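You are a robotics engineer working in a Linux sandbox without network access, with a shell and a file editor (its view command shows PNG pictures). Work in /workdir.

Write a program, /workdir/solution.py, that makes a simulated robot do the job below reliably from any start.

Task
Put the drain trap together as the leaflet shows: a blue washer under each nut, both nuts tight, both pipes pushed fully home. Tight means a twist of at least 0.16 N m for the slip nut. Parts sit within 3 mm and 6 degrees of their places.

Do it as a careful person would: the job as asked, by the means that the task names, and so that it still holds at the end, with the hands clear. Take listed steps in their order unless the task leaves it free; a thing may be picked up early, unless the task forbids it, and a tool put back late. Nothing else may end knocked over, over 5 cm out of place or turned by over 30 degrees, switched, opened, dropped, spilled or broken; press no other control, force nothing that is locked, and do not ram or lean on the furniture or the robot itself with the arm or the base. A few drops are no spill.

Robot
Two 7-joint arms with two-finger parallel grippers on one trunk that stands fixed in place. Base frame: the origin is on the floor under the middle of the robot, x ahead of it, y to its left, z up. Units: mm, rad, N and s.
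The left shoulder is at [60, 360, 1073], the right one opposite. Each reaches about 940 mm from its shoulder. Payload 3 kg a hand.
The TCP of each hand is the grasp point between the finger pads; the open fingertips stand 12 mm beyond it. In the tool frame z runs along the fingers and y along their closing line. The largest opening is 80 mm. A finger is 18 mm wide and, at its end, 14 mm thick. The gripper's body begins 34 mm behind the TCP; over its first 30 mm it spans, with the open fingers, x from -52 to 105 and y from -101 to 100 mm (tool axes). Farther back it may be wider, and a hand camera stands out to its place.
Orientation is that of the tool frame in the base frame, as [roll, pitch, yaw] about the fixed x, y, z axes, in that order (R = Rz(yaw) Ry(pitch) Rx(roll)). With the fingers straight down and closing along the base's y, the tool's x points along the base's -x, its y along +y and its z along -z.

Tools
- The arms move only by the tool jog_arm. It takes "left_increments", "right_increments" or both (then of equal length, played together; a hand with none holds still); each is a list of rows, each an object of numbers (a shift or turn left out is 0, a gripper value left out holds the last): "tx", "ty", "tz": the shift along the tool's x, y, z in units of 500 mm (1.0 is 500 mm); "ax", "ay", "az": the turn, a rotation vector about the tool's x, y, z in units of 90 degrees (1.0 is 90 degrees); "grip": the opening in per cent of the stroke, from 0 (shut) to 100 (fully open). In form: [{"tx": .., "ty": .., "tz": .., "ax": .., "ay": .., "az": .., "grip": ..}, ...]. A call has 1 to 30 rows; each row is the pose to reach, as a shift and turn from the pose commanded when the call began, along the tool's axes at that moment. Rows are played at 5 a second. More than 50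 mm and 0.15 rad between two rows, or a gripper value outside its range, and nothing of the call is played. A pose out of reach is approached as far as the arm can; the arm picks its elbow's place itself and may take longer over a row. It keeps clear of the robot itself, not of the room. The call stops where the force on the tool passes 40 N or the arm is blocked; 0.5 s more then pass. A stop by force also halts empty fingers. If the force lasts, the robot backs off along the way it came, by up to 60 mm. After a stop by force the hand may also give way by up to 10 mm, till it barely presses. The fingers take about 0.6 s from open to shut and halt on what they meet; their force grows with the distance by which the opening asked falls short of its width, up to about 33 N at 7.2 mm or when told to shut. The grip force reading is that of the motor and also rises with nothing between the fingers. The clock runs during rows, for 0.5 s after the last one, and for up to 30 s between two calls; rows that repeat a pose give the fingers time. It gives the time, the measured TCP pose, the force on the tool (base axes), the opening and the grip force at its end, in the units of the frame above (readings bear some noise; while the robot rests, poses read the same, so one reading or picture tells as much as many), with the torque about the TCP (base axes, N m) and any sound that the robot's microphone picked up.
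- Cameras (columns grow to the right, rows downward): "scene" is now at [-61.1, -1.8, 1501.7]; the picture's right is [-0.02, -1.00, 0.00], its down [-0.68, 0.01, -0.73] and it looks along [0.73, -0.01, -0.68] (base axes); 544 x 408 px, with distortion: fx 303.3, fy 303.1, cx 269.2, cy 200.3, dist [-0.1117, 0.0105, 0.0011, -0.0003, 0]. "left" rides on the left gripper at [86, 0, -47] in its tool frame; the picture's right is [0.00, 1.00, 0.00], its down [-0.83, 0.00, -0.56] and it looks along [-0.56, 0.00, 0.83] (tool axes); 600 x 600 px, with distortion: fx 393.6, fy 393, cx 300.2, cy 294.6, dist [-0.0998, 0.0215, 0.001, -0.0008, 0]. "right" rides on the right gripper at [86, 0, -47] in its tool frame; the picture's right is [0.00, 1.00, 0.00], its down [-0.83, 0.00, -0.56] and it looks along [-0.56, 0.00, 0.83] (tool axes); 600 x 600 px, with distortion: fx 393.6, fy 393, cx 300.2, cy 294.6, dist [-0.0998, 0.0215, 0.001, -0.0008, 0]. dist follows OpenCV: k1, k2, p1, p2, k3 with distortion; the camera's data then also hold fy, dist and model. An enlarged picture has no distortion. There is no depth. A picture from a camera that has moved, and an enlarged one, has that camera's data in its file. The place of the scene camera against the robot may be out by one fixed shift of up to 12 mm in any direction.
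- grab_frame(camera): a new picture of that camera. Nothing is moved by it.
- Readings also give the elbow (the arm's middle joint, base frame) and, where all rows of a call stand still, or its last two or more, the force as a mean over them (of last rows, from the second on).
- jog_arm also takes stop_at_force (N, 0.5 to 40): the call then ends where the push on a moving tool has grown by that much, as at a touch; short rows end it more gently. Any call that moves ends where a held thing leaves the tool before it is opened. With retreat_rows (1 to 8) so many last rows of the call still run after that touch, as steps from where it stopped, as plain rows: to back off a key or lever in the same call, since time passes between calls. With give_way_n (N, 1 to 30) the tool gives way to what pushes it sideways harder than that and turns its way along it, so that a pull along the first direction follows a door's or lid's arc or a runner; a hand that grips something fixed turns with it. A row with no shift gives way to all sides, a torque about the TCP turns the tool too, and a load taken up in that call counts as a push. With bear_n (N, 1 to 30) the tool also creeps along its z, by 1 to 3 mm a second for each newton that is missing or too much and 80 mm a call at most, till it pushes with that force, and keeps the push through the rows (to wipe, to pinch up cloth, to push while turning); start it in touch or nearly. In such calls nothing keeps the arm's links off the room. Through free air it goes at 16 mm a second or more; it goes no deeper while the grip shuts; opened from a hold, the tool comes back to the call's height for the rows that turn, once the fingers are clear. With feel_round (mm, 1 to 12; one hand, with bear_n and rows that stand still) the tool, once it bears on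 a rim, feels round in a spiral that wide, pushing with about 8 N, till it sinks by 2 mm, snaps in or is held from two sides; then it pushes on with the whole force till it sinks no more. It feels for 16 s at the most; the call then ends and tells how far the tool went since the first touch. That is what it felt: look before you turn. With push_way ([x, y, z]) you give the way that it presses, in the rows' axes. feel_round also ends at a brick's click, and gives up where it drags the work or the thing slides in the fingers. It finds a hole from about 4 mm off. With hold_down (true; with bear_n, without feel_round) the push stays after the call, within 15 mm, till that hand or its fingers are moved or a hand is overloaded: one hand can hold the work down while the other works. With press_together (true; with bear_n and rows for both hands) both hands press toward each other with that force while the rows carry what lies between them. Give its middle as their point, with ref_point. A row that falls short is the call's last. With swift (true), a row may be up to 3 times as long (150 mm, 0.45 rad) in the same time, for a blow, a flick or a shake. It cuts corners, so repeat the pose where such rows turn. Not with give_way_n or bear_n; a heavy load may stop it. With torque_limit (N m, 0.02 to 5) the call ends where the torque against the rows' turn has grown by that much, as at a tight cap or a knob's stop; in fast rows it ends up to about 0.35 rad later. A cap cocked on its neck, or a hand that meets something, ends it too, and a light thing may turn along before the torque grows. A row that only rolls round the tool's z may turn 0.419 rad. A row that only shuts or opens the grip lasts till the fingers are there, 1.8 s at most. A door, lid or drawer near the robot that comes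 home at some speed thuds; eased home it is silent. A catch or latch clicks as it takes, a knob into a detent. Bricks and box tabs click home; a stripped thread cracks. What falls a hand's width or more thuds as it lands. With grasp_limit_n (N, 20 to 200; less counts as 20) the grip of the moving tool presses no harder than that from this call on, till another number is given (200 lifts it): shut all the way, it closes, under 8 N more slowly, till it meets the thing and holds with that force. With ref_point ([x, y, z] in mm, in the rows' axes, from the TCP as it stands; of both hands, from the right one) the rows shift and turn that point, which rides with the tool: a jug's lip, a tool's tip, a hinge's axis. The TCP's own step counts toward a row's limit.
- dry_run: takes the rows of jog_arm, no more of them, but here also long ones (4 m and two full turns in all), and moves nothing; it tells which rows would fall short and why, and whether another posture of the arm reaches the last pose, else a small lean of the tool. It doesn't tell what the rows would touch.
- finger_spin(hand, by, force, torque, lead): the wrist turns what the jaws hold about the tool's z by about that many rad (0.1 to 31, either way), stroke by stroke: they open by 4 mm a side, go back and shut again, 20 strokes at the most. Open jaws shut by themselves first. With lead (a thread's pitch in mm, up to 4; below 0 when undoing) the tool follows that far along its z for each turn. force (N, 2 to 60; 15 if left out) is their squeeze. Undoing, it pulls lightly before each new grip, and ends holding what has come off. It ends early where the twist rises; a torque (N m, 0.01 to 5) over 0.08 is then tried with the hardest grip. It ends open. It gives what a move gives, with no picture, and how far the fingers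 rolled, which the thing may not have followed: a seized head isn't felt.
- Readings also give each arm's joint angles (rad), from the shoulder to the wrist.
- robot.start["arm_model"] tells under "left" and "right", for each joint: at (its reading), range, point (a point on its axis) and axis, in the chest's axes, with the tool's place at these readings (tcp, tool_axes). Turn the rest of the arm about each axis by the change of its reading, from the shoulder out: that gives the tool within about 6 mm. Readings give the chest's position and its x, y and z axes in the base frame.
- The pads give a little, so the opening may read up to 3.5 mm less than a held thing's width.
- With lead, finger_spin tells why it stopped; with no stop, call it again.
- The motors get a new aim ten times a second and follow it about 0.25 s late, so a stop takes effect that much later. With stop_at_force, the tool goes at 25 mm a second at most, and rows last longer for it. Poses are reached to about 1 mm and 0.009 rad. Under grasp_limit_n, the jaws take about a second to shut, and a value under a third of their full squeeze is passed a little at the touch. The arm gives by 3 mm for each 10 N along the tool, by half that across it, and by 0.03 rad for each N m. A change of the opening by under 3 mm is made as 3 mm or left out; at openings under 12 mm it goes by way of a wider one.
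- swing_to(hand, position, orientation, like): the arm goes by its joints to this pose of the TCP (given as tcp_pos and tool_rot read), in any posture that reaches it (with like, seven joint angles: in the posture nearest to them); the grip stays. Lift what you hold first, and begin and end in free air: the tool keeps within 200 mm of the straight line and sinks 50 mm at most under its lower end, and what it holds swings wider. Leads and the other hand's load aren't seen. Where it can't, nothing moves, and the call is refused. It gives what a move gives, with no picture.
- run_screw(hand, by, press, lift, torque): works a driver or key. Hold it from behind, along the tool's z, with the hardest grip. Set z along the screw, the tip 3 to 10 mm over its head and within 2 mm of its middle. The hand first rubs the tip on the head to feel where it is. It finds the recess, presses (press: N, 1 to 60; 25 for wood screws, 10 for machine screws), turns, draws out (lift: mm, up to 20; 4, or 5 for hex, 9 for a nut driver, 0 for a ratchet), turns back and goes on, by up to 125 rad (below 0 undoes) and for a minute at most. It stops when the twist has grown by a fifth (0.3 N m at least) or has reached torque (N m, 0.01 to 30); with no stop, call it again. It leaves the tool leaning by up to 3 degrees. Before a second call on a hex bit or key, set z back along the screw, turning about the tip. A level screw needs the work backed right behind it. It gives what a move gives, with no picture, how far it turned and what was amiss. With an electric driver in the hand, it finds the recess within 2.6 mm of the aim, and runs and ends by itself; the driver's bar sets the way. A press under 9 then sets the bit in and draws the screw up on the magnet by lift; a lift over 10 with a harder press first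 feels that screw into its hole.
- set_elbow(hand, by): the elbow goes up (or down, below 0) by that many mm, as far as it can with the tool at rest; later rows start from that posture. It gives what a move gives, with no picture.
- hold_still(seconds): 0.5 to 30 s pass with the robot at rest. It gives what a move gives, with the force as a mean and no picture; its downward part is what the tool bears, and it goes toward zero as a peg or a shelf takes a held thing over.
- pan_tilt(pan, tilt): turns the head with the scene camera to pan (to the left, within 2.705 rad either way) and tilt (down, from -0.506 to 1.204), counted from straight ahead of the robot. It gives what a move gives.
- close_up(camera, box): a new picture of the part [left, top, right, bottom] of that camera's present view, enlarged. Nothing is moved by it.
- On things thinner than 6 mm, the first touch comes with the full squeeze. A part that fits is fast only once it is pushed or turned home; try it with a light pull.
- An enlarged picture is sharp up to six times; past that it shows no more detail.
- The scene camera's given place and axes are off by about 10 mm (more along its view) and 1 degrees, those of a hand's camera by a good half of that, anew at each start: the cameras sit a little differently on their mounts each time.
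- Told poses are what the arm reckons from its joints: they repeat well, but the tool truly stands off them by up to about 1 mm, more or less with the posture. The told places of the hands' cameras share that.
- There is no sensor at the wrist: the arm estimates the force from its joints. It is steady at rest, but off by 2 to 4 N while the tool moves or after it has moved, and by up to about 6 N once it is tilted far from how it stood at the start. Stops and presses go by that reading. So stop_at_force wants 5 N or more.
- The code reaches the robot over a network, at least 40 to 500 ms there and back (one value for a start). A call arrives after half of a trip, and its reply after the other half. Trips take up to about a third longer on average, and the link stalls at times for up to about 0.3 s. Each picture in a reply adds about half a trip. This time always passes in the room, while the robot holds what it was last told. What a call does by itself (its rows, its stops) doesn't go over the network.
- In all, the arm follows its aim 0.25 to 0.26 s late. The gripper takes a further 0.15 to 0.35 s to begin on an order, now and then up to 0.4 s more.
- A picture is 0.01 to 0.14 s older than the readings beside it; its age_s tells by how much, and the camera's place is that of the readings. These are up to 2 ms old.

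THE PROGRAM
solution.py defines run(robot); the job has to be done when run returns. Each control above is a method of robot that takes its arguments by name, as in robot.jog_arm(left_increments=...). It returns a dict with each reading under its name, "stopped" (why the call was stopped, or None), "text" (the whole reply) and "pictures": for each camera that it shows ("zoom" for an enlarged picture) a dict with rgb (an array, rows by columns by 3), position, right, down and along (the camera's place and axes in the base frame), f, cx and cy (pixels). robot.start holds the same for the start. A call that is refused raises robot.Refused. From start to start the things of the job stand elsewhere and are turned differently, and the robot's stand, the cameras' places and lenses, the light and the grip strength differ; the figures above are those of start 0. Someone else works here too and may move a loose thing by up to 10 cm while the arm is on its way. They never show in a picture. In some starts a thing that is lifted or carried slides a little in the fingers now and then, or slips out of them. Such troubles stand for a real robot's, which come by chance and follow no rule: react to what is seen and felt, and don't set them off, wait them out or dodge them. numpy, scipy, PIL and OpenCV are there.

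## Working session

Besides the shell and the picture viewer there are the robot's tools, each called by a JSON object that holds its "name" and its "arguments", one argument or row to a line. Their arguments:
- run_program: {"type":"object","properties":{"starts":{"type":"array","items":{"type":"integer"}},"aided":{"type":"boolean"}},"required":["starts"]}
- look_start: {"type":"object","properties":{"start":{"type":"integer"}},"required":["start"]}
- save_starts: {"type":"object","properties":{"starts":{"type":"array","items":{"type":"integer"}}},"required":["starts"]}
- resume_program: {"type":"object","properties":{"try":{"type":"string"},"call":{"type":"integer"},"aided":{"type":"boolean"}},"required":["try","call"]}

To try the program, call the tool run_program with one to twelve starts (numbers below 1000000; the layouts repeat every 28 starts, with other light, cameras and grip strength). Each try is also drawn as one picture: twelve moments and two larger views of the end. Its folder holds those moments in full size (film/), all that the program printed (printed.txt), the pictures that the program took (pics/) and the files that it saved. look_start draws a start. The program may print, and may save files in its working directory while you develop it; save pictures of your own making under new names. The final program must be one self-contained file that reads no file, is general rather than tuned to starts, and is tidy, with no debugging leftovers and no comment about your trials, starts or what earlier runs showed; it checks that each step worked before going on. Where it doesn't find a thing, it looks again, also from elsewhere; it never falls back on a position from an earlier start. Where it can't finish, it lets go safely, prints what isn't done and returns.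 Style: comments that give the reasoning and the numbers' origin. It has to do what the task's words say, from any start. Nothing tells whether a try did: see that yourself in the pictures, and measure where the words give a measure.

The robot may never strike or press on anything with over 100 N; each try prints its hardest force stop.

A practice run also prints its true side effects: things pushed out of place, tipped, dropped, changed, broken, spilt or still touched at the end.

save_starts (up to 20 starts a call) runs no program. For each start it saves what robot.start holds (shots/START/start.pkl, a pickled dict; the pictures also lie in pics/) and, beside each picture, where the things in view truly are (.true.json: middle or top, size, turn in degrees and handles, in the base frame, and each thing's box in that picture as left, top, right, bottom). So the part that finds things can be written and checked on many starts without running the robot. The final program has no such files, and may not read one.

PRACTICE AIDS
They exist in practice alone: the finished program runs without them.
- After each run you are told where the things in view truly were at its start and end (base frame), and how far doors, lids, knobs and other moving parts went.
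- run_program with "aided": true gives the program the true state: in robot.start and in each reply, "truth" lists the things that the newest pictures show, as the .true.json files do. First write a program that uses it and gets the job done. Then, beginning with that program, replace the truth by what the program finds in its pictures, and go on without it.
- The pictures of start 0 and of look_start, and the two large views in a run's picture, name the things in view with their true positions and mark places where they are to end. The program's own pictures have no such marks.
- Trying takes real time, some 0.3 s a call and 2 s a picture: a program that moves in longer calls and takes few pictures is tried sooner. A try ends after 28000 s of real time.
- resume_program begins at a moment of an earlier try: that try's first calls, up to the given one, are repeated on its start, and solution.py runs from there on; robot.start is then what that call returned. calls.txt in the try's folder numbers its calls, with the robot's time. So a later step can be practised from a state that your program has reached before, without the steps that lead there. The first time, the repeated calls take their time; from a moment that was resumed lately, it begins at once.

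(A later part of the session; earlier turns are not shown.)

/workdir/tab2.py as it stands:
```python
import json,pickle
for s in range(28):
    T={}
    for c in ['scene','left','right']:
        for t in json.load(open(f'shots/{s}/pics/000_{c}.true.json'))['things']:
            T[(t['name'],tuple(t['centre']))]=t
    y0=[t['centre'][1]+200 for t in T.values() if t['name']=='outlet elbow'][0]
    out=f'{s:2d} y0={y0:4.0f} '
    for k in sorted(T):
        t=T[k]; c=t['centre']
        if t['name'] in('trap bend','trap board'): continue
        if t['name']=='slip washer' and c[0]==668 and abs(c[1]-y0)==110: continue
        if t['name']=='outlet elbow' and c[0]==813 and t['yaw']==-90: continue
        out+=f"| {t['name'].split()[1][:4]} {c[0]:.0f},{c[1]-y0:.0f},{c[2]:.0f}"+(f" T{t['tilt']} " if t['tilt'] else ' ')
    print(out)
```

```bash
cd /workdir; ls . dev runs; cat dev/p1_core.py dev/p2_parts.py
```

```text
.:
dev
mont.py
pics
runs
shots
solution.py
start0
tab.py
tab.txt
tab2.py

dev:
base.py
dims.py
e1.py
e2.py
e3.py
e4.py
e5.py
e6.py
finger.pkl
finger2.pkl
fingerba.py
fingerba2.py
p1_core.py
p2_parts.py
p3_find.py
p4_arms.py
tfind.py
util.py

runs:
002_start1
004_start0
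005_start4
006_start4
007_start4
008_start4
009_start4
010_start4
011_start1
011_start10
import cv2
import numpy as np
from scipy.spatial.transform import Rotation

# ---------------------------------------------------------------------------
# Poses: 4 x 4 matrices, in mm
# ---------------------------------------------------------------------------

X, Y, Z = np.eye(3)
HANDS = ("left", "right")


def unit(v):
    return v / np.maximum(np.linalg.norm(v, axis=-1, keepdims=True), 1e-9)


def rotation(vector):
    return cv2.Rodrigues(np.array(vector, float))[0]


def about(axis, degrees):
    return rotation(np.asarray(axis) * np.radians(degrees))


def rotation_vector(matrix):
    return Rotation.from_matrix(matrix[:3, :3]).as_rotvec()


def angle(a, b):
    """Degrees between two unit vectors."""
    return np.degrees(np.arccos(np.clip(a @ b, -1, 1)))


def bringing(a, b):
    """The smallest rotation that takes the unit vector a to b."""
    axis = np.cross(a, b)
    if np.linalg.norm(axis) < 1e-9:
        axis = np.cross(a, [0.6, 0.8, 0])
    return about(unit(axis), angle(a, b))


def pose(position=(0, 0, 0), axes=np.eye(3)):
    matrix = np.eye(4)
    matrix[:3, :3], matrix[:3, 3] = axes, position
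    return matrix


def inverse(frame):
    return pose(-frame[:3, 3] @ frame[:3, :3], frame[:3, :3].T)


def carry(frame, points):
    """Points given in a frame, expressed in that frame's parent."""
    return np.asarray(points, float) @ frame[:3, :3].T + frame[:3, 3]


def shifted(frame, shift):
    return pose(frame[:3, 3] + shift, frame[:3, :3])


def turned(frame, turn, pivot):
    return pose(pivot + turn @ (frame[:3, 3] - pivot), turn @ frame[:3, :3])


def between(a, b, share):
    turn = rotation(share * rotation_vector(inverse(a) @ b))
    return pose(a[:3, 3] + share * (b[:3, 3] - a[:3, 3]), a[:3, :3] @ turn)


def gap(a, b):
    """How far two poses are apart: mm and degrees."""
    return (np.linalg.norm(a[:3, 3] - b[:3, 3]),
            np.degrees(np.linalg.norm(rotation_vector(inverse(a) @ b))))


def spokes(count):
    t = (np.arange(count) + 0.5) * 2 * np.pi / count
    return np.c_[np.cos(t), np.sin(t), 0 * t]


def grid(*ranges):
    return np.stack(np.meshgrid(*ranges, indexing="ij"), -1).reshape(-1, len(ranges)).astype(float)


def span(half, step):
    return np.arange(-round(half / step), round(half / step) + 1) * float(step)


# ---------------------------------------------------------------------------
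# Pictures, and fitting edge models to them
# ---------------------------------------------------------------------------

# Colour mixes in which an edge is looked for. Wood is poor in blue, so white
# plastic stands out best in the blue channel alone.
LIGHT, WHITE, BLUE, RED = [0.33, 0.34, 0.33], [0, 0, 1], [-0.7, 0, 0.7], [0.7, -1, 0]
ANY = [0, 0, 0]  # any change of colour, where the background is unknown


class View:
    """One picture with its camera's pose and lens."""

    def __init__(self, picture, frame):
        self.rgb = cv2.GaussianBlur(picture["rgb"].astype(np.float32), (0, 0), 0.7)
        self.frame = frame
        self.focal = np.array([picture["f"], picture.get("fy", picture["f"])])
        self.centre = np.array([picture["cx"], picture["cy"]])
        self.dist = np.array(picture.get("dist", np.zeros(5)), float)
        self.hidden = np.zeros(self.rgb.shape[:2], np.uint8)

    @property
    def eye(self):
        return self.frame[:3, 3]

    def project(self, points):
        q = (points - self.eye) @ self.frame[:3, :3]
        depth = np.maximum(q[..., 2], 1.0)
        x, y = np.clip(q[..., 0] / depth, -3, 3), np.clip(q[..., 1] / depth, -3, 3)
        k1, k2, p1, p2, k3 = self.dist
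        r = x * x + y * y
        return np.stack([x * k + 2 * p1 * x * y + p2 * (r + 2 * x * x),
                         y * k + 2 * p2 * x * y + p1 * (r + 2 * y * y)], -1) * self.focal + self.centre

    def rays(self, pixels):
        flat = (np.asarray(pixels, float).reshape(-1, 1, 2) - self.centre) / self.focal
        flat = cv2.undistortPoints(flat, np.eye(3), self.dist)[:, 0]
        return unit(np.c_[flat, np.ones(len(flat))]) @ self.frame[:3, :3].T

    def sample(self, pixels, image=None):
        pixels = pixels.astype(np.float32)
        return cv2.remap(self.rgb if image is None else image, pixels[..., 0], pixels[..., 1],
                         cv2.INTER_LINEAR, borderMode=cv2.BORDER_REPLICATE)

    def shows(self, pixels):
        size = np.array(self.hidden.shape[::-1])
        at = np.clip(np.round(pixels), 0, size - 1).astype(int)
        inside = ((pixels > 3) & (pixels < size - 4)).all(-1)
        return inside & (self.hidden[at[..., 1], at[..., 0]] == 0)

    def hide(self, corners):
        """Leave what lies behind a convex body out of later fits."""
        hull = cv2.convexHull(np.round(self.project(corners)).astype(np.int32))
        cv2.fillConvexPoly(self.hidden, hull, 1)
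        cv2.polylines(self.hidden, [hull], True, 1, 5)


def edge(points, tangents, rising, mix):
    """Edge samples as rows of: point, tangent, the way in which the mix rises, the mix."""
    return np.stack(np.broadcast_arrays(points, tangents, rising, np.array(mix, float)), 1)


def drawn(view, frame, edges):
    """Where edge samples fall in a picture, and their normals there."""
    at, along, up = (view.project(carry(frame, edges[:, 0] + 0.1 * d))
                     for d in (0, edges[:, 1], edges[:, 2]))
    normal = unit((along - at)[:, ::-1] * [1, -1])
    return at, normal * np.where(((up - at) * normal).sum(1) < 0, -1, 1)[:, None]


def steepness(change, mix):
    mixed = (change * mix).sum(-1)
    return np.where(mix.any(-1), mixed, np.linalg.norm(change, axis=-1) / 1.73)


def snap(view, at, normal, mix, reach):
    """The offset (px) of the best edge along each normal, and whether there is one."""
    t = np.arange(-reach - 1, reach + 1.1, 0.5)
    profile = view.sample(at[:, None] + t[:, None] * normal[:, None])
    slope, t = steepness(profile[:, 2:] - profile[:, :-2], mix[:, None]), t[2:-2]
    before, peak, after = slope[:, :-2], slope[:, 1:-1], slope[:, 2:]
    merit = np.sqrt(np.maximum(peak, 0)) * (peak >= before) * (peak >= after)
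    best = np.arange(len(at)), np.argmax(merit * np.exp(-0.5 * (t / reach) ** 2), 1)
    a, b, c = before[best], peak[best], after[best]
    offset = t[best[1]] + np.clip(0.25 * (a - c) / np.minimum(a - 2 * b + c, -1e-6), -0.5, 0.5)
    return offset, merit[best] ** 2 > 2.5  # grey levels a pixel: above the smoothed grain


def fit(views, model, frame, loose, reaches=(6, 4, 2.5, 1.5), pivot=(0, 0, 0)):
    """Refine a pose so that the model's edges lie on those of the pictures.

    model(eye) gives the edges seen from a point of its own frame. loose is how
    far the first pose may be out: mm along and degrees about its three axes.
    Returns the pose and the share of the visible samples that lie on an edge.
    """
    scale = np.r_[loose[:3], np.radians(loose[3:])]

    def moved(x):
        x = x * scale
        return frame @ shifted(turned(np.eye(4), rotation(x[3:]), np.array(pivot)), x[:3])

    def misses(x):
        there = moved(x)
        return np.concatenate([((view.project(carry(there, points)) - found) * normal).sum(1)
                               for view, points, found, normal in matches])

    x = np.zeros(6)
    for reach in reaches:
        now, matches, visible = moved(x), [], 0
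        for view in views:
            edges = model(carry(inverse(now), view.eye))
            at, normal = drawn(view, now, edges)
            seen = view.shows(at)
            if seen.sum() < max(10, 0.3 * len(at)):
                continue
            offset, good = snap(view, at, normal, edges[:, 3], reach)
            good &= seen
            visible += seen.sum()
            matches.append((view, edges[good, 0], (at + offset[:, None] * normal)[good], normal[good]))
        if sum(len(match[1]) for match in matches) < 10:
            return frame, 0.0
        for _ in range(3):
            miss = misses(x)
            slopes = np.stack([(misses(x + 1e-3 * e) - miss) / 1e-3 for e in np.eye(6)], 1)
            # Cauchy weights drop wrong matches; a match counts as good to a pixel.
            weighted = slopes / (1 + (3 * miss / reach) ** 2)[:, None]
            x = x - np.linalg.solve(weighted.T @ slopes + np.eye(6), weighted.T @ miss + x)
    return moved(x), (abs(misses(x)) < 0.8).sum() / visible


def search(view, model, frames, shifts, width=2.0):
    """Coarse match: the best of some poses, each tried with every shift (base axes)."""
    smooth = cv2.GaussianBlur(view.rgb, (0, 0), width / 2)
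    best, most = frames[0], -np.inf
    for frame in frames:
        edges = model(carry(inverse(frame), view.eye))[::2]
        step = width * drawn(view, frame, edges)[1]
        at = view.project(carry(frame, edges[:, 0]) + shifts[:, None])
        change = view.sample(at + step, smooth) - view.sample(at - step, smooth)
        # The cap keeps a few harsh edges from outvoting many fair ones.
        scores = (np.tanh(steepness(change, edges[:, 3]) / 20) * view.shows(at)).mean(1)
        if scores.max() > most:
            best, most = shifted(frame, shifts[scores.argmax()]), scores.max()
    return best


# ---------------------------------------------------------------------------
# The hand as its own camera sees it
# ---------------------------------------------------------------------------

# Straight edges of a finger, measured from hand pictures: from, to (tool x,
# distance out from the pad's face, tool z), samples, and for the borders of the
# black pad the way in which the picture gets lighter.
FINGER_EDGES = [
    ((8.89, 9.31, -4.07), (8.64, 9.38, 9.43), 14, (0, 1, 0)),
    ((7.46, 7.94, -5.43), (-8.58, 8.10, -5.27), 12, (0, 1, 0)),
    ((-9.09, 7.47, -4.91), (-8.90, 0.54, -4.81), 7, (-1, 0, 0)),
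    ((6.89, 8.33, 11.71), (6.44, 0.49, 11.87), 8, (0, 0, 1)),
    ((-9.17, 8.61, -6.48), (-10.63, 17.69, -21.98), 20, None),
    ((8.77, 14.30, -4.18), (8.60, 14.25, 9.35), 10, None),
    ((8.66, 7.76, -4.88), (8.68, 0.52, -4.86), 5, None),
]


def finger_edges(opening):
    rows = []
    for mirror in ([1, 1, 1], [1, -1, 1]):
        for a, b, count, lighter in FINGER_EDGES:
            a, b = (np.array([a, b]) + Y * opening / 2) * mirror
            points = a + (b - a) * ((np.arange(count) + 0.5) / count)[:, None]
            rows.append(edge(points, unit(b - a), np.multiply(lighter or Y, mirror),
                             LIGHT if lighter else ANY))
    return np.concatenate(rows)


def told_frame(picture):
    axes = np.c_[picture["right"], picture["down"], picture["along"]]
    return pose(picture["position"], Rotation.from_matrix(axes).as_matrix())


def find_mount(pictures, told, opening):
    """The camera's true pose in the tool frame, from where it sees the fingers."""
    views = [View(picture, told) for picture in pictures]
    edges = finger_edges(opening)
    # In the mean of the pictures the fingers stay sharp while the background fades.
    mean = View(dict(pictures[0], rgb=np.mean([p["rgb"] for p in pictures], 0)), told)
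    # The mount is out by some 4 mm across the view and 7 mm along it; cover over three times that.
    shifts = grid(span(13, 1), span(13, 1), span(26, 2)) @ told[:3, :3].T
    first = search(mean, lambda eye: edges, [pose()], shifts, 3.0)
    seen, share = fit(views, lambda eye: edges, first, [5, 5, 5, 0.8, 0.8, 0.8])
    return inverse(seen) @ told, share


def hide_fingers(view, tool, opening):
    pad = grid([-9, 9], [0, 14.5], [-5.5, 12])
    shank = np.r_[grid([-9, 9], [8, 16], [-5]), grid([-11, 11], [17, 27], [-22, -34])]
    for mirror in ([1, 1, 1], [1, -1, 1]):
        for piece in (pad, shank):
            view.hide(carry(tool, (piece + Y * opening / 2) * mirror))
    view.hide(carry(tool, grid([-20, 20], span(100, 20), [-34, -50])))


# ---------------------------------------------------------------------------
# The parts. All sizes were measured in enlarged hand pictures. A part's frame
# lies in the middle of the face that is lowest in the finished trap, z up.
# ---------------------------------------------------------------------------


def cylinder_distance(points, radius, low, high):
    out = np.stack([np.hypot(points[..., 0], points[..., 1]) - radius,
                    np.maximum(low - points[..., 2], points[..., 2] - high)], -1)
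    return np.linalg.norm(np.maximum(out, 0), axis=-1) + np.minimum(out.max(-1), 0)


def box_distance(points, low, high):
    out = np.maximum(np.asarray(low) - points, points - np.asarray(high))
    return np.linalg.norm(np.maximum(out, 0), axis=-1) + np.minimum(out.max(-1), 0)


def flanks(eye, middles, ways, radius, mix):
    """The two lines along which the sight grazes a tube."""
    toward = eye - middles
    toward = toward - (toward * ways).sum(-1, keepdims=True) * ways
    near = np.minimum(radius / np.maximum(np.linalg.norm(toward, axis=1, keepdims=True), 1e-6), 1)
    toward = unit(toward)
    outs = [near * toward + side * np.sqrt(1 - near ** 2) * np.cross(ways, toward) for side in (1, -1)]
    return np.concatenate([edge(middles + radius * out, ways, -out, mix)[near[:, 0] < 1] for out in outs])


def unhidden(edges, eye, solid):
    """The edge samples that the part itself doesn't cover."""
    steps = np.arange(1.0, 130, 1.5)[:, None]
    return edges[~solid(edges[:, :1] + steps * unit(eye - edges[:, :1])).any(1)]


class Round:
    """A part turned about z. Its walls are lists of (radius, height), bottom to top."""

    symmetric = True

    def __init__(self, name, mix, outer, inner, creases=(), width=None):
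        self.name, self.mix, self.creases = name, mix, creases
        self.outer, self.inner = np.array(outer, float), np.array(inner, float)
        self.radius, self.height = self.outer[:, 0].max(), self.outer[-1, 1]
        self.width = width or 2 * self.radius  # where the pads take it
        self.bore = self.inner[-1, 0]
        self.middle = Z * (self.outer[0, 1] + self.height) / 2
        self.skin = np.concatenate([self.radius * spokes(12) + Z * z
                                    for z in np.linspace(0, self.height, 2 + int(self.height / 25))])

    def solid(self, points):
        r, z = np.hypot(points[..., 0], points[..., 1]), points[..., 2]
        return ((r < np.interp(z, self.outer[:, 1], self.outer[:, 0], left=0, right=0) - 0.1)
                & (r > np.interp(z, self.inner[:, 1], self.inner[:, 0]) + 0.1))

    def distance(self, points):
        return cylinder_distance(points, max(self.radius, self.width / 2), self.outer[0, 1], self.height)

    def edges(self, eye):
        section = np.r_[self.outer, self.inner[::-1]]
        sides = np.roll(section, -1, 0) - section
        normals = unit(sides[:, ::-1] * [1, -1])
        out, rows = spokes(72), []
        around = np.cross(Z, out)
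        for i, (r, z) in enumerate(section):
            a, b = normals[i - 1], normals[i]
            if a[0] * b[1] - a[1] * b[0] > 0:  # only a ridge can be part of the outline
                points = r * out + z * Z
                a, b = a[0] * out + a[1] * Z, b[0] * out + b[1] * Z
                faces_a, faces_b = (((eye - points) * n).sum(1) > 0 for n in (a, b))
                rows.append(edge(points, around, -a - b, self.mix)[faces_a != faces_b])
                if i >= len(self.outer) and z in self.creases:  # a bore is darker than its rim
                    rows.append(edge(points, around, out, LIGHT)[faces_a & faces_b])
            if sides[i, 0] == 0 and sides[i, 1] > 8:
                heights = np.arange(z + 2, z + sides[i, 1] - 1, 3)
                rows.append(flanks(eye, heights[:, None] * Z, Z, r, self.mix))
        return unhidden(np.concatenate(rows), eye, self.solid)


class Elbow:
    """The outlet elbow: up along z, round a quarter circle, then out along x."""

    name, mix, symmetric = "outlet elbow", WHITE, False
    radius, width, bore = 19.0, 38.0, 17.0
    rise, sweep, length = 62.0, 35.0, 95.0  # straight leg, radius of the curve, reach of the outlet
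    level = rise + sweep
    height = level + radius
    middle = np.array([30.0, 0, 70])

    def __init__(self):
        t = np.linspace(0, np.pi / 2, 15)[:, None]
        leg, outlet = np.arange(5, self.rise, 3), np.arange(self.sweep + 3, self.length - 1, 3)
        self.line = np.r_[leg[:, None] * Z,
                          self.sweep * ((1 - np.cos(t)) * X + np.sin(t) * Z) + self.rise * Z,
                          outlet[:, None] * X + self.level * Z]
        self.ways = np.r_[[Z] * len(leg), np.sin(t) * X + np.cos(t) * Z, [X] * len(outlet)]
        self.skin = np.concatenate([carry(pose(self.line[i] - 5 * Z * (i == 0), bringing(Z, self.ways[i])),
                                          self.radius * spokes(8))
                                    for i in np.linspace(0, len(self.line) - 1, 8).astype(int)])

    def distance(self, points):
        x, y, z = points[..., 0], points[..., 1], points[..., 2]
        curve = np.hypot(np.hypot(x - self.sweep, z - self.rise) - self.sweep, y) - self.radius
        outlet = np.stack([z - self.level, y, x], -1)
        return np.minimum.reduce([cylinder_distance(points, self.radius, 0, self.rise + 1),
                                  np.where((x < self.sweep) & (z > self.rise), curve, np.inf),
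                                  cylinder_distance(outlet, self.radius, self.sweep - 1, self.length)])

    def edges(self, eye):
        rows = [flanks(eye, self.line, self.ways, self.radius, WHITE)]
        # The lower end is chamfered, so its outline lies a little above its face.
        for end in (pose(2.5 * Z, about(X, 180)), pose([self.length, 0, self.level], about(Y, 90))):
            out, face = spokes(48) @ end[:3, :3].T, end[:3, 2]
            points, around = end[:3, 3] + self.radius * out, np.cross(face, out)
            open_to_eye = (eye - end[:3, 3]) @ face > 0
            outline = (((eye - points) * out).sum(1) > 0) != open_to_eye
            rows.append(edge(points, around, -out - face, WHITE)[outline])
        return unhidden(np.concatenate(rows), eye, lambda points: self.distance(points) < -0.1)


BLUE_WASHER = Round("blue washer", BLUE, [(22, 0), (23, 2), (23, 6), (22, 8)],
                    [(19.65, 0), (19.25, 2), (19.25, 6), (19.65, 8)])
RED_WASHER = Round("red washer", RED, [(15, 0), (16.5, 3), (16.5, 9), (22, 9), (22, 13)],
                   [(12.85, 0), (12.85, 13)], creases=(0, 13))
NUT = Round("slip nut", WHITE, [(28.6, 0), (28.6, 18), (27.3, 19.5)],
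            [(26, 0), (26, 16), (20, 16), (21, 19.5)], creases=(19.5,), width=60)  # over its ribs
TAILPIECE = Round("tailpiece", WHITE, [(17.6, 0), (18.9, 3), (18.9, 105), (22, 105), (22, 108)],
                  [(17, 0), (17.15, 108)], creases=(108,), width=38)
ELBOW = Elbow()
# A mouth of the bend, with its frame in the rim: the washer's recess, then the socket.
MOUTH = Round("mouth", WHITE, [(25.3, -16), (25.3, -1.5), (25, 0)],
              [(19.5, -16), (19.5, -3), (23.45, -3), (23.45, 0)], creases=(-3, 0))

RECESS, SOCKET = 3.0, 30.4    # under the rim: the washer's seat and the pipe's stop
MOUTH_SPACING = 90.0
MOUTH_HEIGHTS = {"low": 118.0, "high": 148.0}  # over the board
BOARD_THICKNESS = 18.0
RAIL_HEIGHT = 8.0             # the blue washers are laid out on rails
NUT_RESTS, NUT_SEATS = 4.0, 11.0  # its foot under the rim: set on the thread, and screwed home
PITCH = 2.3                   # those 7 mm take three turns
```

```bash
cd /workdir; cat dev/p3_find.py dev/p4_arms.py
```

```text
# ---------------------------------------------------------------------------
# Finding things. Cheap cues give guesses; the edge models then have to confirm
# a guess from two places, which also rules out the drawings on the leaflet.
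# ---------------------------------------------------------------------------

CONFIRMED = 0.5  # share of a model's samples on an edge; chance gives about 0.25


def colour_mask(view, mix):
    """Colour ratios, so that brightness doesn't matter. Wood has green/red 0.65, blue/red 0.4."""
    r, g, b = np.moveaxis(view.rgb + 4, 2, 0)
    if mix == BLUE:
        mask = (b > 1.2 * r) & (b > 1.08 * g) & (b - r > 10)
    elif mix == RED:
        mask = (g < 0.48 * r) & (b > 0.68 * g) & (r > 50)
    else:
        mask = (b > 0.62 * r) & (b < 1.25 * r) & (g < 1.08 * r) & (b > 1.25 * np.median(b))
    return (mask & (view.hidden == 0)).astype(np.uint8)


def circle_from(view, outline):
    """The direction, angular radius and two possible axes of a circle with this outline, or None."""
    rays = view.rays(outline)
    axes = bringing(Z, unit(rays.mean(0)))
    flat = rays @ axes
    flat = 1000 * flat[:, :2] / flat[:, 2:]
    middle, sizes, degrees = cv2.fitEllipse(flat.astype(np.float32))
    if not min(sizes) > 0.25 * max(sizes):
        return None
    ways = about(Z, degrees)
    if abs(np.linalg.norm((flat - middle) @ ways[:2, :2] / sizes * 2, axis=1) - 1).mean() > 0.05:
        return None
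    ray = axes @ unit(np.r_[middle, 1000])
    aslant, short = min(sizes) / max(sizes), axes @ ways[:, np.argmin(sizes)]
    return ray, max(sizes) / 2000, [s * np.sqrt(1 - aslant ** 2) * short - aslant * ray for s in (1, -1)]


def holes(view):
    """Round holes in white things. Light and shade vary, so many thresholds are tried."""
    found = []
    for level in range(240, 40, -12):
        outlines, family = cv2.findContours((view.rgb[..., 2] > level).astype(np.uint8),
                                            cv2.RETR_CCOMP, cv2.CHAIN_APPROX_NONE)
        for i, outline in enumerate(outlines):
            circle = family[0, i, 3] >= 0 and len(outline) > 45 and circle_from(view, outline)
            if circle and not any(np.linalg.norm(circle[0] - ray) + abs(circle[1] - size) < 0.2 * size
                                  for ray, size, _ in found):
                found.append(circle)
    return found


def discs(view, mix):
    """Round patches of a colour."""
    mask = cv2.morphologyEx(colour_mask(view, mix), cv2.MORPH_CLOSE, np.ones((5, 5), np.uint8))
    hulls = [cv2.convexHull(outline) for outline in
             cv2.findContours(mask, cv2.RETR_EXTERNAL, cv2.CHAIN_APPROX_NONE)[0] if len(outline) > 45]
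    return list(filter(None, (circle_from(view, hull) for hull in hulls if len(hull) > 7)))


def confirm(views, model, frame, pivot):
    """How well the two best views bear a pose out, and the pose that they give together."""
    shares = [fit([view], model, frame, [2, 2, 2, 3, 3, 3], (5, 2.5, 1.5), pivot)[1] for view in views]
    order = np.argsort(shares)[::-1]
    good = [views[i] for i in order if shares[i] > CONFIRMED]
    if len(good) < 2:
        return 0.0, frame
    return shares[order[0]] + shares[order[1]], fit(good, model, frame, [4, 4, 4, 6, 6, 6], (5, 4), pivot)[0]


def mouth_frame(which):
    """A mouth in the bench frame: origin on the board under the bend, y toward the high mouth."""
    return pose([0, MOUTH_SPACING / 2 * (1 if which == "high" else -1), MOUTH_HEIGHTS[which]])


def both_mouths(eye):
    rows = []
    for which in MOUTH_HEIGHTS:
        place = mouth_frame(which)[:3, 3]
        rows.append(MOUTH.edges(eye - place))
        rows[-1][:, 0] += place
    return np.concatenate(rows)


def find_bench(views):
    """The bench frame from a pair of mouths at the right spacing and heights, or None."""
    rims = []
    for view in views:
        for ray, size, axes in holes(view):
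            if max(axis[2] for axis in axes) > 0.9:
                first = pose(view.eye + ray * MOUTH.inner[0, 0] / size + RECESS * Z)
                frame, share = fit([view], MOUTH.edges, first, [15, 15, 15, 0, 0, 0])
                if share > 0.8 * CONFIRMED:
                    rims.append((share, frame[:3, 3]))
    rims = [rim for _, rim in sorted(rims, key=lambda entry: -entry[0])]
    step, tried, best = MOUTH_HEIGHTS["high"] - MOUTH_HEIGHTS["low"], [], (0.0, None)
    for high in rims:
        for low in rims:
            dx, dy, dz = high - low
            origin = (high + low) / 2 - Z * np.mean(list(MOUTH_HEIGHTS.values()))
            if (abs(np.hypot(dx, dy) - MOUTH_SPACING) < 8 and abs(dz - step) < 10
                    and all(np.linalg.norm(origin - other) > 3 for other in tried)):
                tried.append(origin)
                frame = pose(origin, rotation(Z * np.arctan2(-dx, dy)))
                frame = fit(views, both_mouths, frame, [4, 4, 4, 0, 0, 4], (6, 4, 3))[0]
                best = max(best, (confirm(views, both_mouths, frame, 133 * Z)[0], frame), key=lambda e: e[0])
    return best[1]


# Where loose parts are looked for, in the bench frame: the board and as far round it as the arms reach.
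SEARCH_LOW, SEARCH_HIGH = np.array([-330, -560]), np.array([210, 560])


def rests(kind, frame, bench, doubt):
    """Whether a part so placed would lie on the table, the board or the rails."""
    skin = carry(inverse(bench) @ frame, kind.skin)
    return (-BOARD_THICKNESS - doubt < skin[:, 2].min() < RAIL_HEIGHT + doubt
            and (skin[0, :2] > SEARCH_LOW).all() and (skin[0, :2] < SEARCH_HIGH).all())


def round_guesses(kind, view, circles):
    """Poses, either way up, for a part whose hole (white ones) or outline (washers) was seen."""
    radius, level = {NUT: (20.5, 18.5), TAILPIECE: (17.15, 108), RED_WASHER: (22, 11), BLUE_WASHER: (23, 4)}[kind]
    for ray, size, axes in circles:
        seen = view.eye + ray * radius / size
        if kind is TAILPIECE:
            axes = [Z]
        else:
            axes = [Z] + [axis for axis in axes if 0.4 < axis[2] < 0.98] + [-Z] * (kind is not BLUE_WASHER)
        for axis in axes:
            yield pose(seen - level * axis, bringing(Z, axis))


def pipe_guesses(kind, views, bench):
    """Poses of a lying pipe, or the upright elbow: its core is white in all views, and its sides aren't."""
    cell, reach = 4, 30
    xs, ys = (np.arange(a, b, cell) for a, b in zip(SEARCH_LOW, SEARCH_HIGH))
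    masks = [colour_mask(view, WHITE).astype(np.float32) for view in views]

    def whiteness(level):
        white = seen = 0
        for view, mask in zip(views, masks):
            at = view.project(carry(bench, grid(xs, ys, [level]))).reshape(len(xs), len(ys), 2)
            white, seen = white + view.sample(at, mask) * view.shows(at), seen + view.shows(at)
        return ((white / np.maximum(seen, 2)) ** 2).astype(np.float32)

    line = ELBOW.line if kind is ELBOW else np.arange(4, 105, 3)[:, None] * Z
    stances = [(pose(Z * level, about(X, roll)), line, level)
               for level in (19, 19 - BOARD_THICKNESS) for roll in ((90, -90) if kind is ELBOW else (90,))]
    if kind is ELBOW:
        stances.append((pose(), line[line[:, 2] > ELBOW.level - 8], ELBOW.level))
    cells = grid(span(reach, 1), span(reach, 1)) * cell
    for stance, core, level in stances:
        core, white, peaks = carry(stance, core), whiteness(level), []
        middle = core.mean(0) * [1, 1, 0]
        for yaw in range(0, 360, 10):
            away = np.linalg.norm(cells[:, None] - ((core - middle) @ about(Z, yaw).T)[:, :2], axis=2)
            inside, beside = away[:, 3:-3].min(1) < 14, abs(away.min(1) - 30) < 6
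            kernel = (inside / inside.sum() - beside / beside.sum()).reshape(2 * reach + 1, -1)
            match = cv2.filter2D(white, -1, kernel)
            i, j = np.unravel_index(match.argmax(), match.shape)
            peaks.append((match.max(), pose([xs[i], ys[j], 0], about(Z, yaw)) @ shifted(stance, -middle)))
        for i, (match, frame) in enumerate(peaks):
            if match > 0.4 and match >= max(peaks[i - 1][0], peaks[(i + 1) % len(peaks)][0]):
                yield bench @ frame


def find_parts(views, bench, wanted):
    """The loose parts as (kind, pose), at most as many of a kind as the list wanted names."""
    white_holes, found = [holes(view) for view in views], []
    for kind in dict.fromkeys(wanted):
        guesses = []
        if kind is not ELBOW:
            for view, circles in zip(views, white_holes):
                circles = circles if kind.mix == WHITE else discs(view, kind.mix)
                guesses += [fit([view], kind.edges, frame, [15, 15, 15, 8, 8, 0], pivot=kind.middle)
                            for frame in round_guesses(kind, view, circles) if rests(kind, frame, bench, 60)]
            guesses = [guess for guess in guesses if guess[1] > CONFIRMED]
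        if kind in (ELBOW, TAILPIECE):
            guesses += [fit(views, kind.edges, frame, [6, 6, 6, 8, 8, 8], (9, 7, 5, 4), kind.middle)
                        for frame in pipe_guesses(kind, views, bench)]
        found += [(*confirm(views, kind.edges, frame, kind.middle), kind)
                  for frame, _ in guesses if rests(kind, frame, bench, 15)]
    parts = []
    for score, frame, kind in sorted(found, key=lambda entry: -entry[0]):
        middle = carry(frame, kind.middle)
        if (score and rests(kind, frame, bench, 7)
                and sum(other is kind for other, _ in parts) < wanted.count(kind)
                and all(np.linalg.norm(carry(place, other.middle) - middle) > 25 for other, place in parts)):
            parts.append((kind, frame))
    return parts


# ---------------------------------------------------------------------------
# The arms
# ---------------------------------------------------------------------------

DOWN = np.diag([-1.0, 1, -1])  # fingers down, camera toward the robot
STROKE = 80.0
SIDE = {"left": 1, "right": -1}


class Trouble(Exception):
    """A step did not work out."""


def attitude(yaw, lean=0.0):
    """The tool's axes: turned about the vertical, and leaning its camera side down."""
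    return about(Z, yaw) @ about(Y, -lean) @ DOWN


class Arm:
    def __init__(self, robot, readings, hand):
        self.robot, self.readings, self.hand, self.side = robot, readings, hand, SIDE[hand]
        model = robot.start["arm_model"][hand]
        joints, way = np.array(model["point"]), np.array(model["tool_axes"])[2]
        self.shoulder = joints[0] + readings["chest position"]
        self.length = np.linalg.norm(joints[3] - joints[0]) + np.linalg.norm(joints[4] - joints[3])
        to_tcp = np.array(model["tcp"]) - joints[4]
        self.wrist_back = to_tcp @ way
        self.wrist_aside = np.linalg.norm(np.cross(to_tcp, way))
        self.posture = list(readings[hand + "_joint angles"])
        self.mount = inverse(self.tool) @ told_frame(robot.start["pictures"][hand])

    # Readings

    @property
    def tool(self):
        axes = Rotation.from_euler("xyz", self.readings[self.hand + "_tool_rot"]).as_matrix()
        return pose(self.readings[self.hand + "_tcp_pos"], axes)

    @property
    def opening(self):
        return self.readings[self.hand + "_opening"]

    def call(self, control, **arguments):
        reply = getattr(self.robot, control)(**arguments)
        self.readings.update(reply)
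        return reply

    def picture(self):
        return self.call("grab_frame", camera=self.hand)["pictures"][self.hand]

    def view(self, picture, tool, opening):
        view = View(picture, tool @ self.mount)
        hide_fingers(view, tool, opening)
        return view

    def look(self):
        return self.view(self.picture(), self.tool, self.opening)

    # Reach

    def bearing(self, point):
        """The direction from the shoulder to a point, in degrees."""
        return np.degrees(np.arctan2(point[1] - self.shoulder[1], point[0] - self.shoulder[0]))

    def wrist(self, tool):
        """The wrist stands beside the tool's axis, on the shoulder's side when the arm is stretched."""
        way = tool[:3, 2]
        back = tool[:3, 3] - self.wrist_back * way
        home = self.shoulder - back
        return back + self.wrist_aside * unit(home - (home @ way) * way)

    def slack(self, tool):
        """How many mm the arm could still stretch."""
        return self.length - np.linalg.norm(self.wrist(tool) - self.shoulder)

    def yaw(self, tool):
        """The turn about the tool's axis, counted so that it never crosses the last joint's stop."""
        x = bringing(tool[:3, 2], -Z) @ tool[:3, 0]
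        middle = self.bearing(tool[:3, 3]) - 45 * self.side  # the joint's range is lopsided by 45 degrees
        return middle + (np.degrees(np.arctan2(-x[1], -x[0])) - middle + 180) % 360 - 180

    def roll(self, tool):
        """Roughly how far the last joint is from the middle of its range of +-164 degrees."""
        return self.yaw(tool) - self.bearing(tool[:3, 3]) + 45 * self.side

    def reaches(self, tool, slack=6):
        return self.slack(tool) > slack and abs(self.roll(tool)) < 150

    # Motion

    def line(self, start, end, step=40.0, turn=7.5):
        """Poses along a straight line; the default steps stay within a row's 50 mm and 0.15 rad."""
        yaws = self.yaw(start), self.yaw(end)
        tilts = [rotation_vector(bringing(-Z, tool[:3, 2])) for tool in (start, end)]
        degrees = abs(yaws[1] - yaws[0]) + np.degrees(np.linalg.norm(tilts[1] - tilts[0]))
        count = int(max(gap(start, end)[0] / step, degrees / turn)) + 1
        return [pose(start[:3, 3] + s * (end[:3, 3] - start[:3, 3]),
                     rotation(tilts[0] + s * (tilts[1] - tilts[0])) @ attitude(yaws[0] + s * (yaws[1] - yaws[0])))
                for s in np.arange(1, count + 1) / count]

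    def route(self, corners, start=None, **steps):
        corners = [self.tool if start is None else start] + list(corners)
        return [tool for a, b in zip(corners, corners[1:]) for tool in self.line(a, b, **steps)]

    def rows(self, tools, opening=None):
        back, rows = inverse(self.tool), []
        for tool in tools:
            step = back @ tool
            values = np.r_[step[:3, 3] / 500, rotation_vector(step) / (np.pi / 2)]
            rows.append(dict(zip(("tx", "ty", "tz", "ax", "ay", "az"), values.tolist())))
            if opening is not None:
                rows[-1]["grip"] = float(np.clip(100 * opening / STROKE, 0, 100))
        return rows

    def play(self, rows, **options):
        """Returns why the call stopped early, or None."""
        return self.call("jog_arm", **{self.hand + "_increments": rows}, **options)["stopped"]

    def move(self, *corners, opening=None, **steps):
        """Go through free air. The last pose is repeated so that the arm settles before it is read."""
        tools = self.route(corners, **steps)
        while tools:
            now, tools = tools[:28], tools[28:]
            stopped = self.play(self.rows(now + 2 * now[-1:], opening))
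            if stopped:
                raise Trouble(f"the {self.hand} hand was stopped on its way: {stopped}")

    def settle(self, tool):
        """Go to a pose, and take out what the arm missed it by."""
        for _ in range(3):
            self.move(tool, step=15)
            if (np.array(gap(self.tool, tool)) < (0.45, 0.3)).all():
                break

    def feel(self, tool, force, step=3.0):
        """Creep toward a pose; True if something was met on the way."""
        tools = self.route([tool], step=max(step, gap(self.tool, tool)[0] / 27))
        return self.play(self.rows(tools + 2 * tools[-1:]), stop_at_force=force) is not None

    def grip(self, opening):
        self.play(self.rows(3 * [self.tool], opening))

    def can_follow(self, *corners):
        """Ask the robot itself, which also knows its other joints' stops and its own body."""
        tools = self.route(corners, step=150, turn=35)
        try:
            return "every row is in reach" in self.robot.dry_run(
                **{self.hand + "_increments": self.rows(tools[:30])})["text"]
        except self.robot.Refused:
            return False
```

```bash
cd /workdir; cat dev/util.py dev/tfind.py dev/e6.py mont.py; python3 tab2.py
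```

```text
import json,pickle,glob,os
np.set_printoptions(precision=2,suppress=True,linewidth=200)
_a=np.arcsin(0.562)
TOLD=pose([85.75,0,-47.5],np.array([[0,1,0],[-np.cos(_a),0,-np.sin(_a)],[-np.sin(_a),0,np.cos(_a)]]).T)
def load(f):
    p=json.load(open(f[:-4]+'.json')); p['rgb']=cv2.imread(f)[...,::-1].copy(); return p
def overlay(view,items,size=480,pad=1.25,crop=True):
    pts=[]
    for frame,model in items:
        e=model(carry(inverse(frame),view.eye)); at,n=drawn(view,frame,e); off,good=snap(view,at,n,e[:,3],1.5)
        pts.append(np.c_[at,good&(abs(off)<.8),view.shows(at)])
    pts=np.concatenate(pts) if pts else np.zeros((0,4)); H=view.rgb.shape[0]
    if crop:
        q=pts[:,:2].clip(0,H); c=(q.min(0)+q.max(0))/2; w=max(20,(q.max(0)-q.min(0)).max()*pad)
    else: c=np.array([H/2,H/2]); w=H
    s=size/w; M=np.array([[-s,0,size/2+s*c[0]],[0,-s,size/2+s*c[1]]])
    im=cv2.warpAffine(view.rgb[...,::-1].clip(0,255).astype('u1'),M,(size,size),flags=cv2.INTER_CUBIC)
    for u,v,g,sh in pts:
        if not sh: continue
        x,y=M@[u,v,1]; cv2.circle(im,(int(round(x)),int(round(y))),1,(0,255,0) if g else (255,0,255),-1)
    return im
def sheet(ims,cols,f='/workdir/pics/m.png'):
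    ims=list(ims)
    while len(ims)%cols: ims.append(0*ims[0])
    cv2.imwrite(f,np.vstack([np.hstack(ims[i:i+cols]) for i in range(0,len(ims),cols)]))
import sys,time
for f in('p1_core','p2_parts','p3_find','util'): exec(open(f+'.py').read())
NAME={'slip washer':BLUE_WASHER,'slip nut':NUT,'flange washer':RED_WASHER,'flanged tailpiece':TAILPIECE,'outlet elbow':ELBOW}
ims=[]
for f in sys.argv[1:]:
    out,T,mounts=pickle.load(open(f+'/survey.pkl','rb')); t0=time.time(); M={}
    for h,m in zip(HANDS,mounts):
        M[h],sh=find_mount([o[1] for o in out if o[0]==h],m,79.93); print(h,round(sh,2),end=' ')
    views=[]
    for h,p,tool,o in out[2:]:
        v=View(p,tool@M[h]); hide_fingers(v,tool,o); views.append(v)
    bench=find_bench(views); print(f,bench[:3,3],np.degrees(rotation_vector(bench)),time.time()-t0)
    parts=find_parts(views,bench,[BLUE_WASHER]*2+[NUT]*2+[TAILPIECE,ELBOW,RED_WASHER]); print(time.time()-t0)
    for k,fr in parts:
        c=carry(fr,k.middle if k is not ELBOW else [38,0,58]); t=min((t for t in T if NAME.get(t['name']) is k),key=lambda t:np.linalg.norm(c-t['centre']))
        print('  ',k.name,c,c-t['centre'],round(angle(fr[:3,2],Z)),t['tilt'],np.array([fit([v],k.edges,fr,[2,2,2,3,3,3],(5,2.5,1.5),k.middle)[1] for v in views]))
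    ims+=[overlay(v,[(fr,k.edges) for k,fr in parts]+[(bench,both_mouths)],600,crop=False) for v in views[1:4]]
sheet(ims[:6],3)
import pickle
def run(robot):
    R=dict(robot.start); arms=[Arm(robot,R,h) for h in HANDS]; out=[]; T={}
    def keep(a,p):
        out.append((a.hand,p,a.tool,a.opening))
        for t in R['truth']: T[(t['name'],tuple(t['centre']))]=t
    for a in arms: keep(a,robot.start['pictures'][a.hand])
    y0=[t['centre'][1]+200 for t in T.values() if t['name']=='outlet elbow'][0]
    for a in arms: a.move(pose([570,a.side*230,1090],attitude(-a.side*15,-5)))
    for a in arms: keep(a,a.picture())
    for a in arms: a.move(pose([760,y0+a.side*290,1090],attitude(-a.side*70,-5)))
    for a in arms: keep(a,a.picture())
    pickle.dump((out,list(T.values()),[a.mount for a in arms]),open('survey.pkl','wb'))
import sys
from PIL import Image
# usage: mont.py out cols size files... (suffix :r rotates 180)
out,cols,size=sys.argv[1],int(sys.argv[2]),int(sys.argv[3])
ims=[]
for f in sys.argv[4:]:
    rot=f.endswith(':r'); f=f[:-2] if rot else f
    im=Image.open(f).convert('RGB')
    if rot: im=im.rotate(180)
    s=size/max(im.size); ims.append(im.resize((int(im.width*s),int(im.height*s)),Image.LANCZOS))
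rows=(len(ims)+cols-1)//cols
h=max(i.height for i in ims)
W=Image.new('RGB',(cols*size,rows*h))
for i,im in enumerate(ims): W.paste(im,(i%cols*size,i//cols*h))
W.save(out)
 0 y0=  15 | wash 607,209,764 | tail 844,183,812 | nut 678,210,768 | nut 738,-197,768 
 1 y0=  65 | wash 888,-21,764 | tail 743,160,812 | nut 694,42,768 | nut 715,-225,768 
 2 y0=  65 | wash 879,7,764 | tail 839,144,812 | nut 624,179,768 | nut 737,-178,768 
 3 y0=  15 | wash 600,32,764 | tail 829,249,812 | nut 678,210,768 | nut 701,-202,768 
 4 y0= 115 | wash 602,-53,764 | tail 779,231,812 | nut 631,182,768 | nut 735,-129,768 
 5 y0=  65 | wash 684,9,764 | tail 748,146,812 | nut 583,101,764 T31 | nut 701,-207,768 
 6 y0= -85 | wash 885,-175,764 | tail 767,297,794 | nut 582,-23,763 T29 | nut 742,-214,768 
 7 y0=  65 | wash 580,75,755 T44 | tail 852,207,812 | nut 678,210,768 | nut 689,-36,768 
 8 y0= 115 | wash 654,-33,764 | tail 755,199,812 | nut 582,136,763 T29 | nut 745,-202,768 
 9 y0= -35 | wash 695,24,764 | tail 736,122,812 | nut 600,149,768 | nut 744,-162,768 
10 y0=  15 | wash 602,-201,764 | tail 796,328,761 T88 | nut 584,115,764 T31 | nut 678,-210,768 
11 y0=  15 | wash 666,39,764 | tail 841,144,812 | nut 594,217,768 | nut 684,-223,768 
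12 y0= -35 | wash 687,17,764 | tail 836,280,794 | nut 678,210,768 | nut 738,-121,768 
13 y0=  65 | wash 697,18,764 | tail 715,249,812 | nut 599,122,768 | nut 739,-224,768 
14 y0=  15 | wash 666,45,764 | tail 771,137,812 | nut 678,210,768 | nut 730,-217,768 
15 y0=  15 | wash 621,-29,764 | tail 766,288,794 | nut 654,195,768 | nut 712,-213,768 
16 y0= -85 | wash 645,179,764 | tail 741,337,761 T88 | nut 581,91,763 T28 | nut 706,-205,768 
17 y0=  15 | wash 578,-125,754 T40 | tail 794,288,794 | nut 582,210,763 T30 | nut 730,-213,768 
18 y0=  65 | wash 600,36,764 | tail 753,113,812 | nut 632,203,768 | nut 723,-187,768 
19 y0= 115 | wash 640,3,764 | tail 819,291,794 | nut 678,210,768 | nut 719,-220,768 
20 y0= -85 | wash 628,-11,764 | tail 722,288,794 | nut 619,190,768 | nut 732,-189,768 
21 y0=  15 | wash 600,206,764 | tail 792,288,794 | nut 747,-174,768 | nut 882,88,768 
22 y0= -85 | wash 579,-24,754 T42 | tail 768,168,812 | nut 602,214,768 | nut 741,-137,768 
23 y0=  15 | wash 707,32,764 | tail 741,235,812 | nut 583,12,763 T30 | nut 749,-161,768 
24 y0= 115 | wash 619,29,764 | tail 714,300,794 | nut 605,183,768 | nut 720,-225,768 
25 y0=  15 | wash 601,146,764 | tail 853,224,812 | nut 637,22,768 | nut 725,-205,768 
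26 y0=  15 | wash 613,-43,764 | tail 734,118,812 | nut 583,76,764 T31 | nut 678,-210,768 
27 y0=  65 | wash 877,-40,764 | tail 737,228,812 | nut 619,220,768 | nut 722,-187,768 
```

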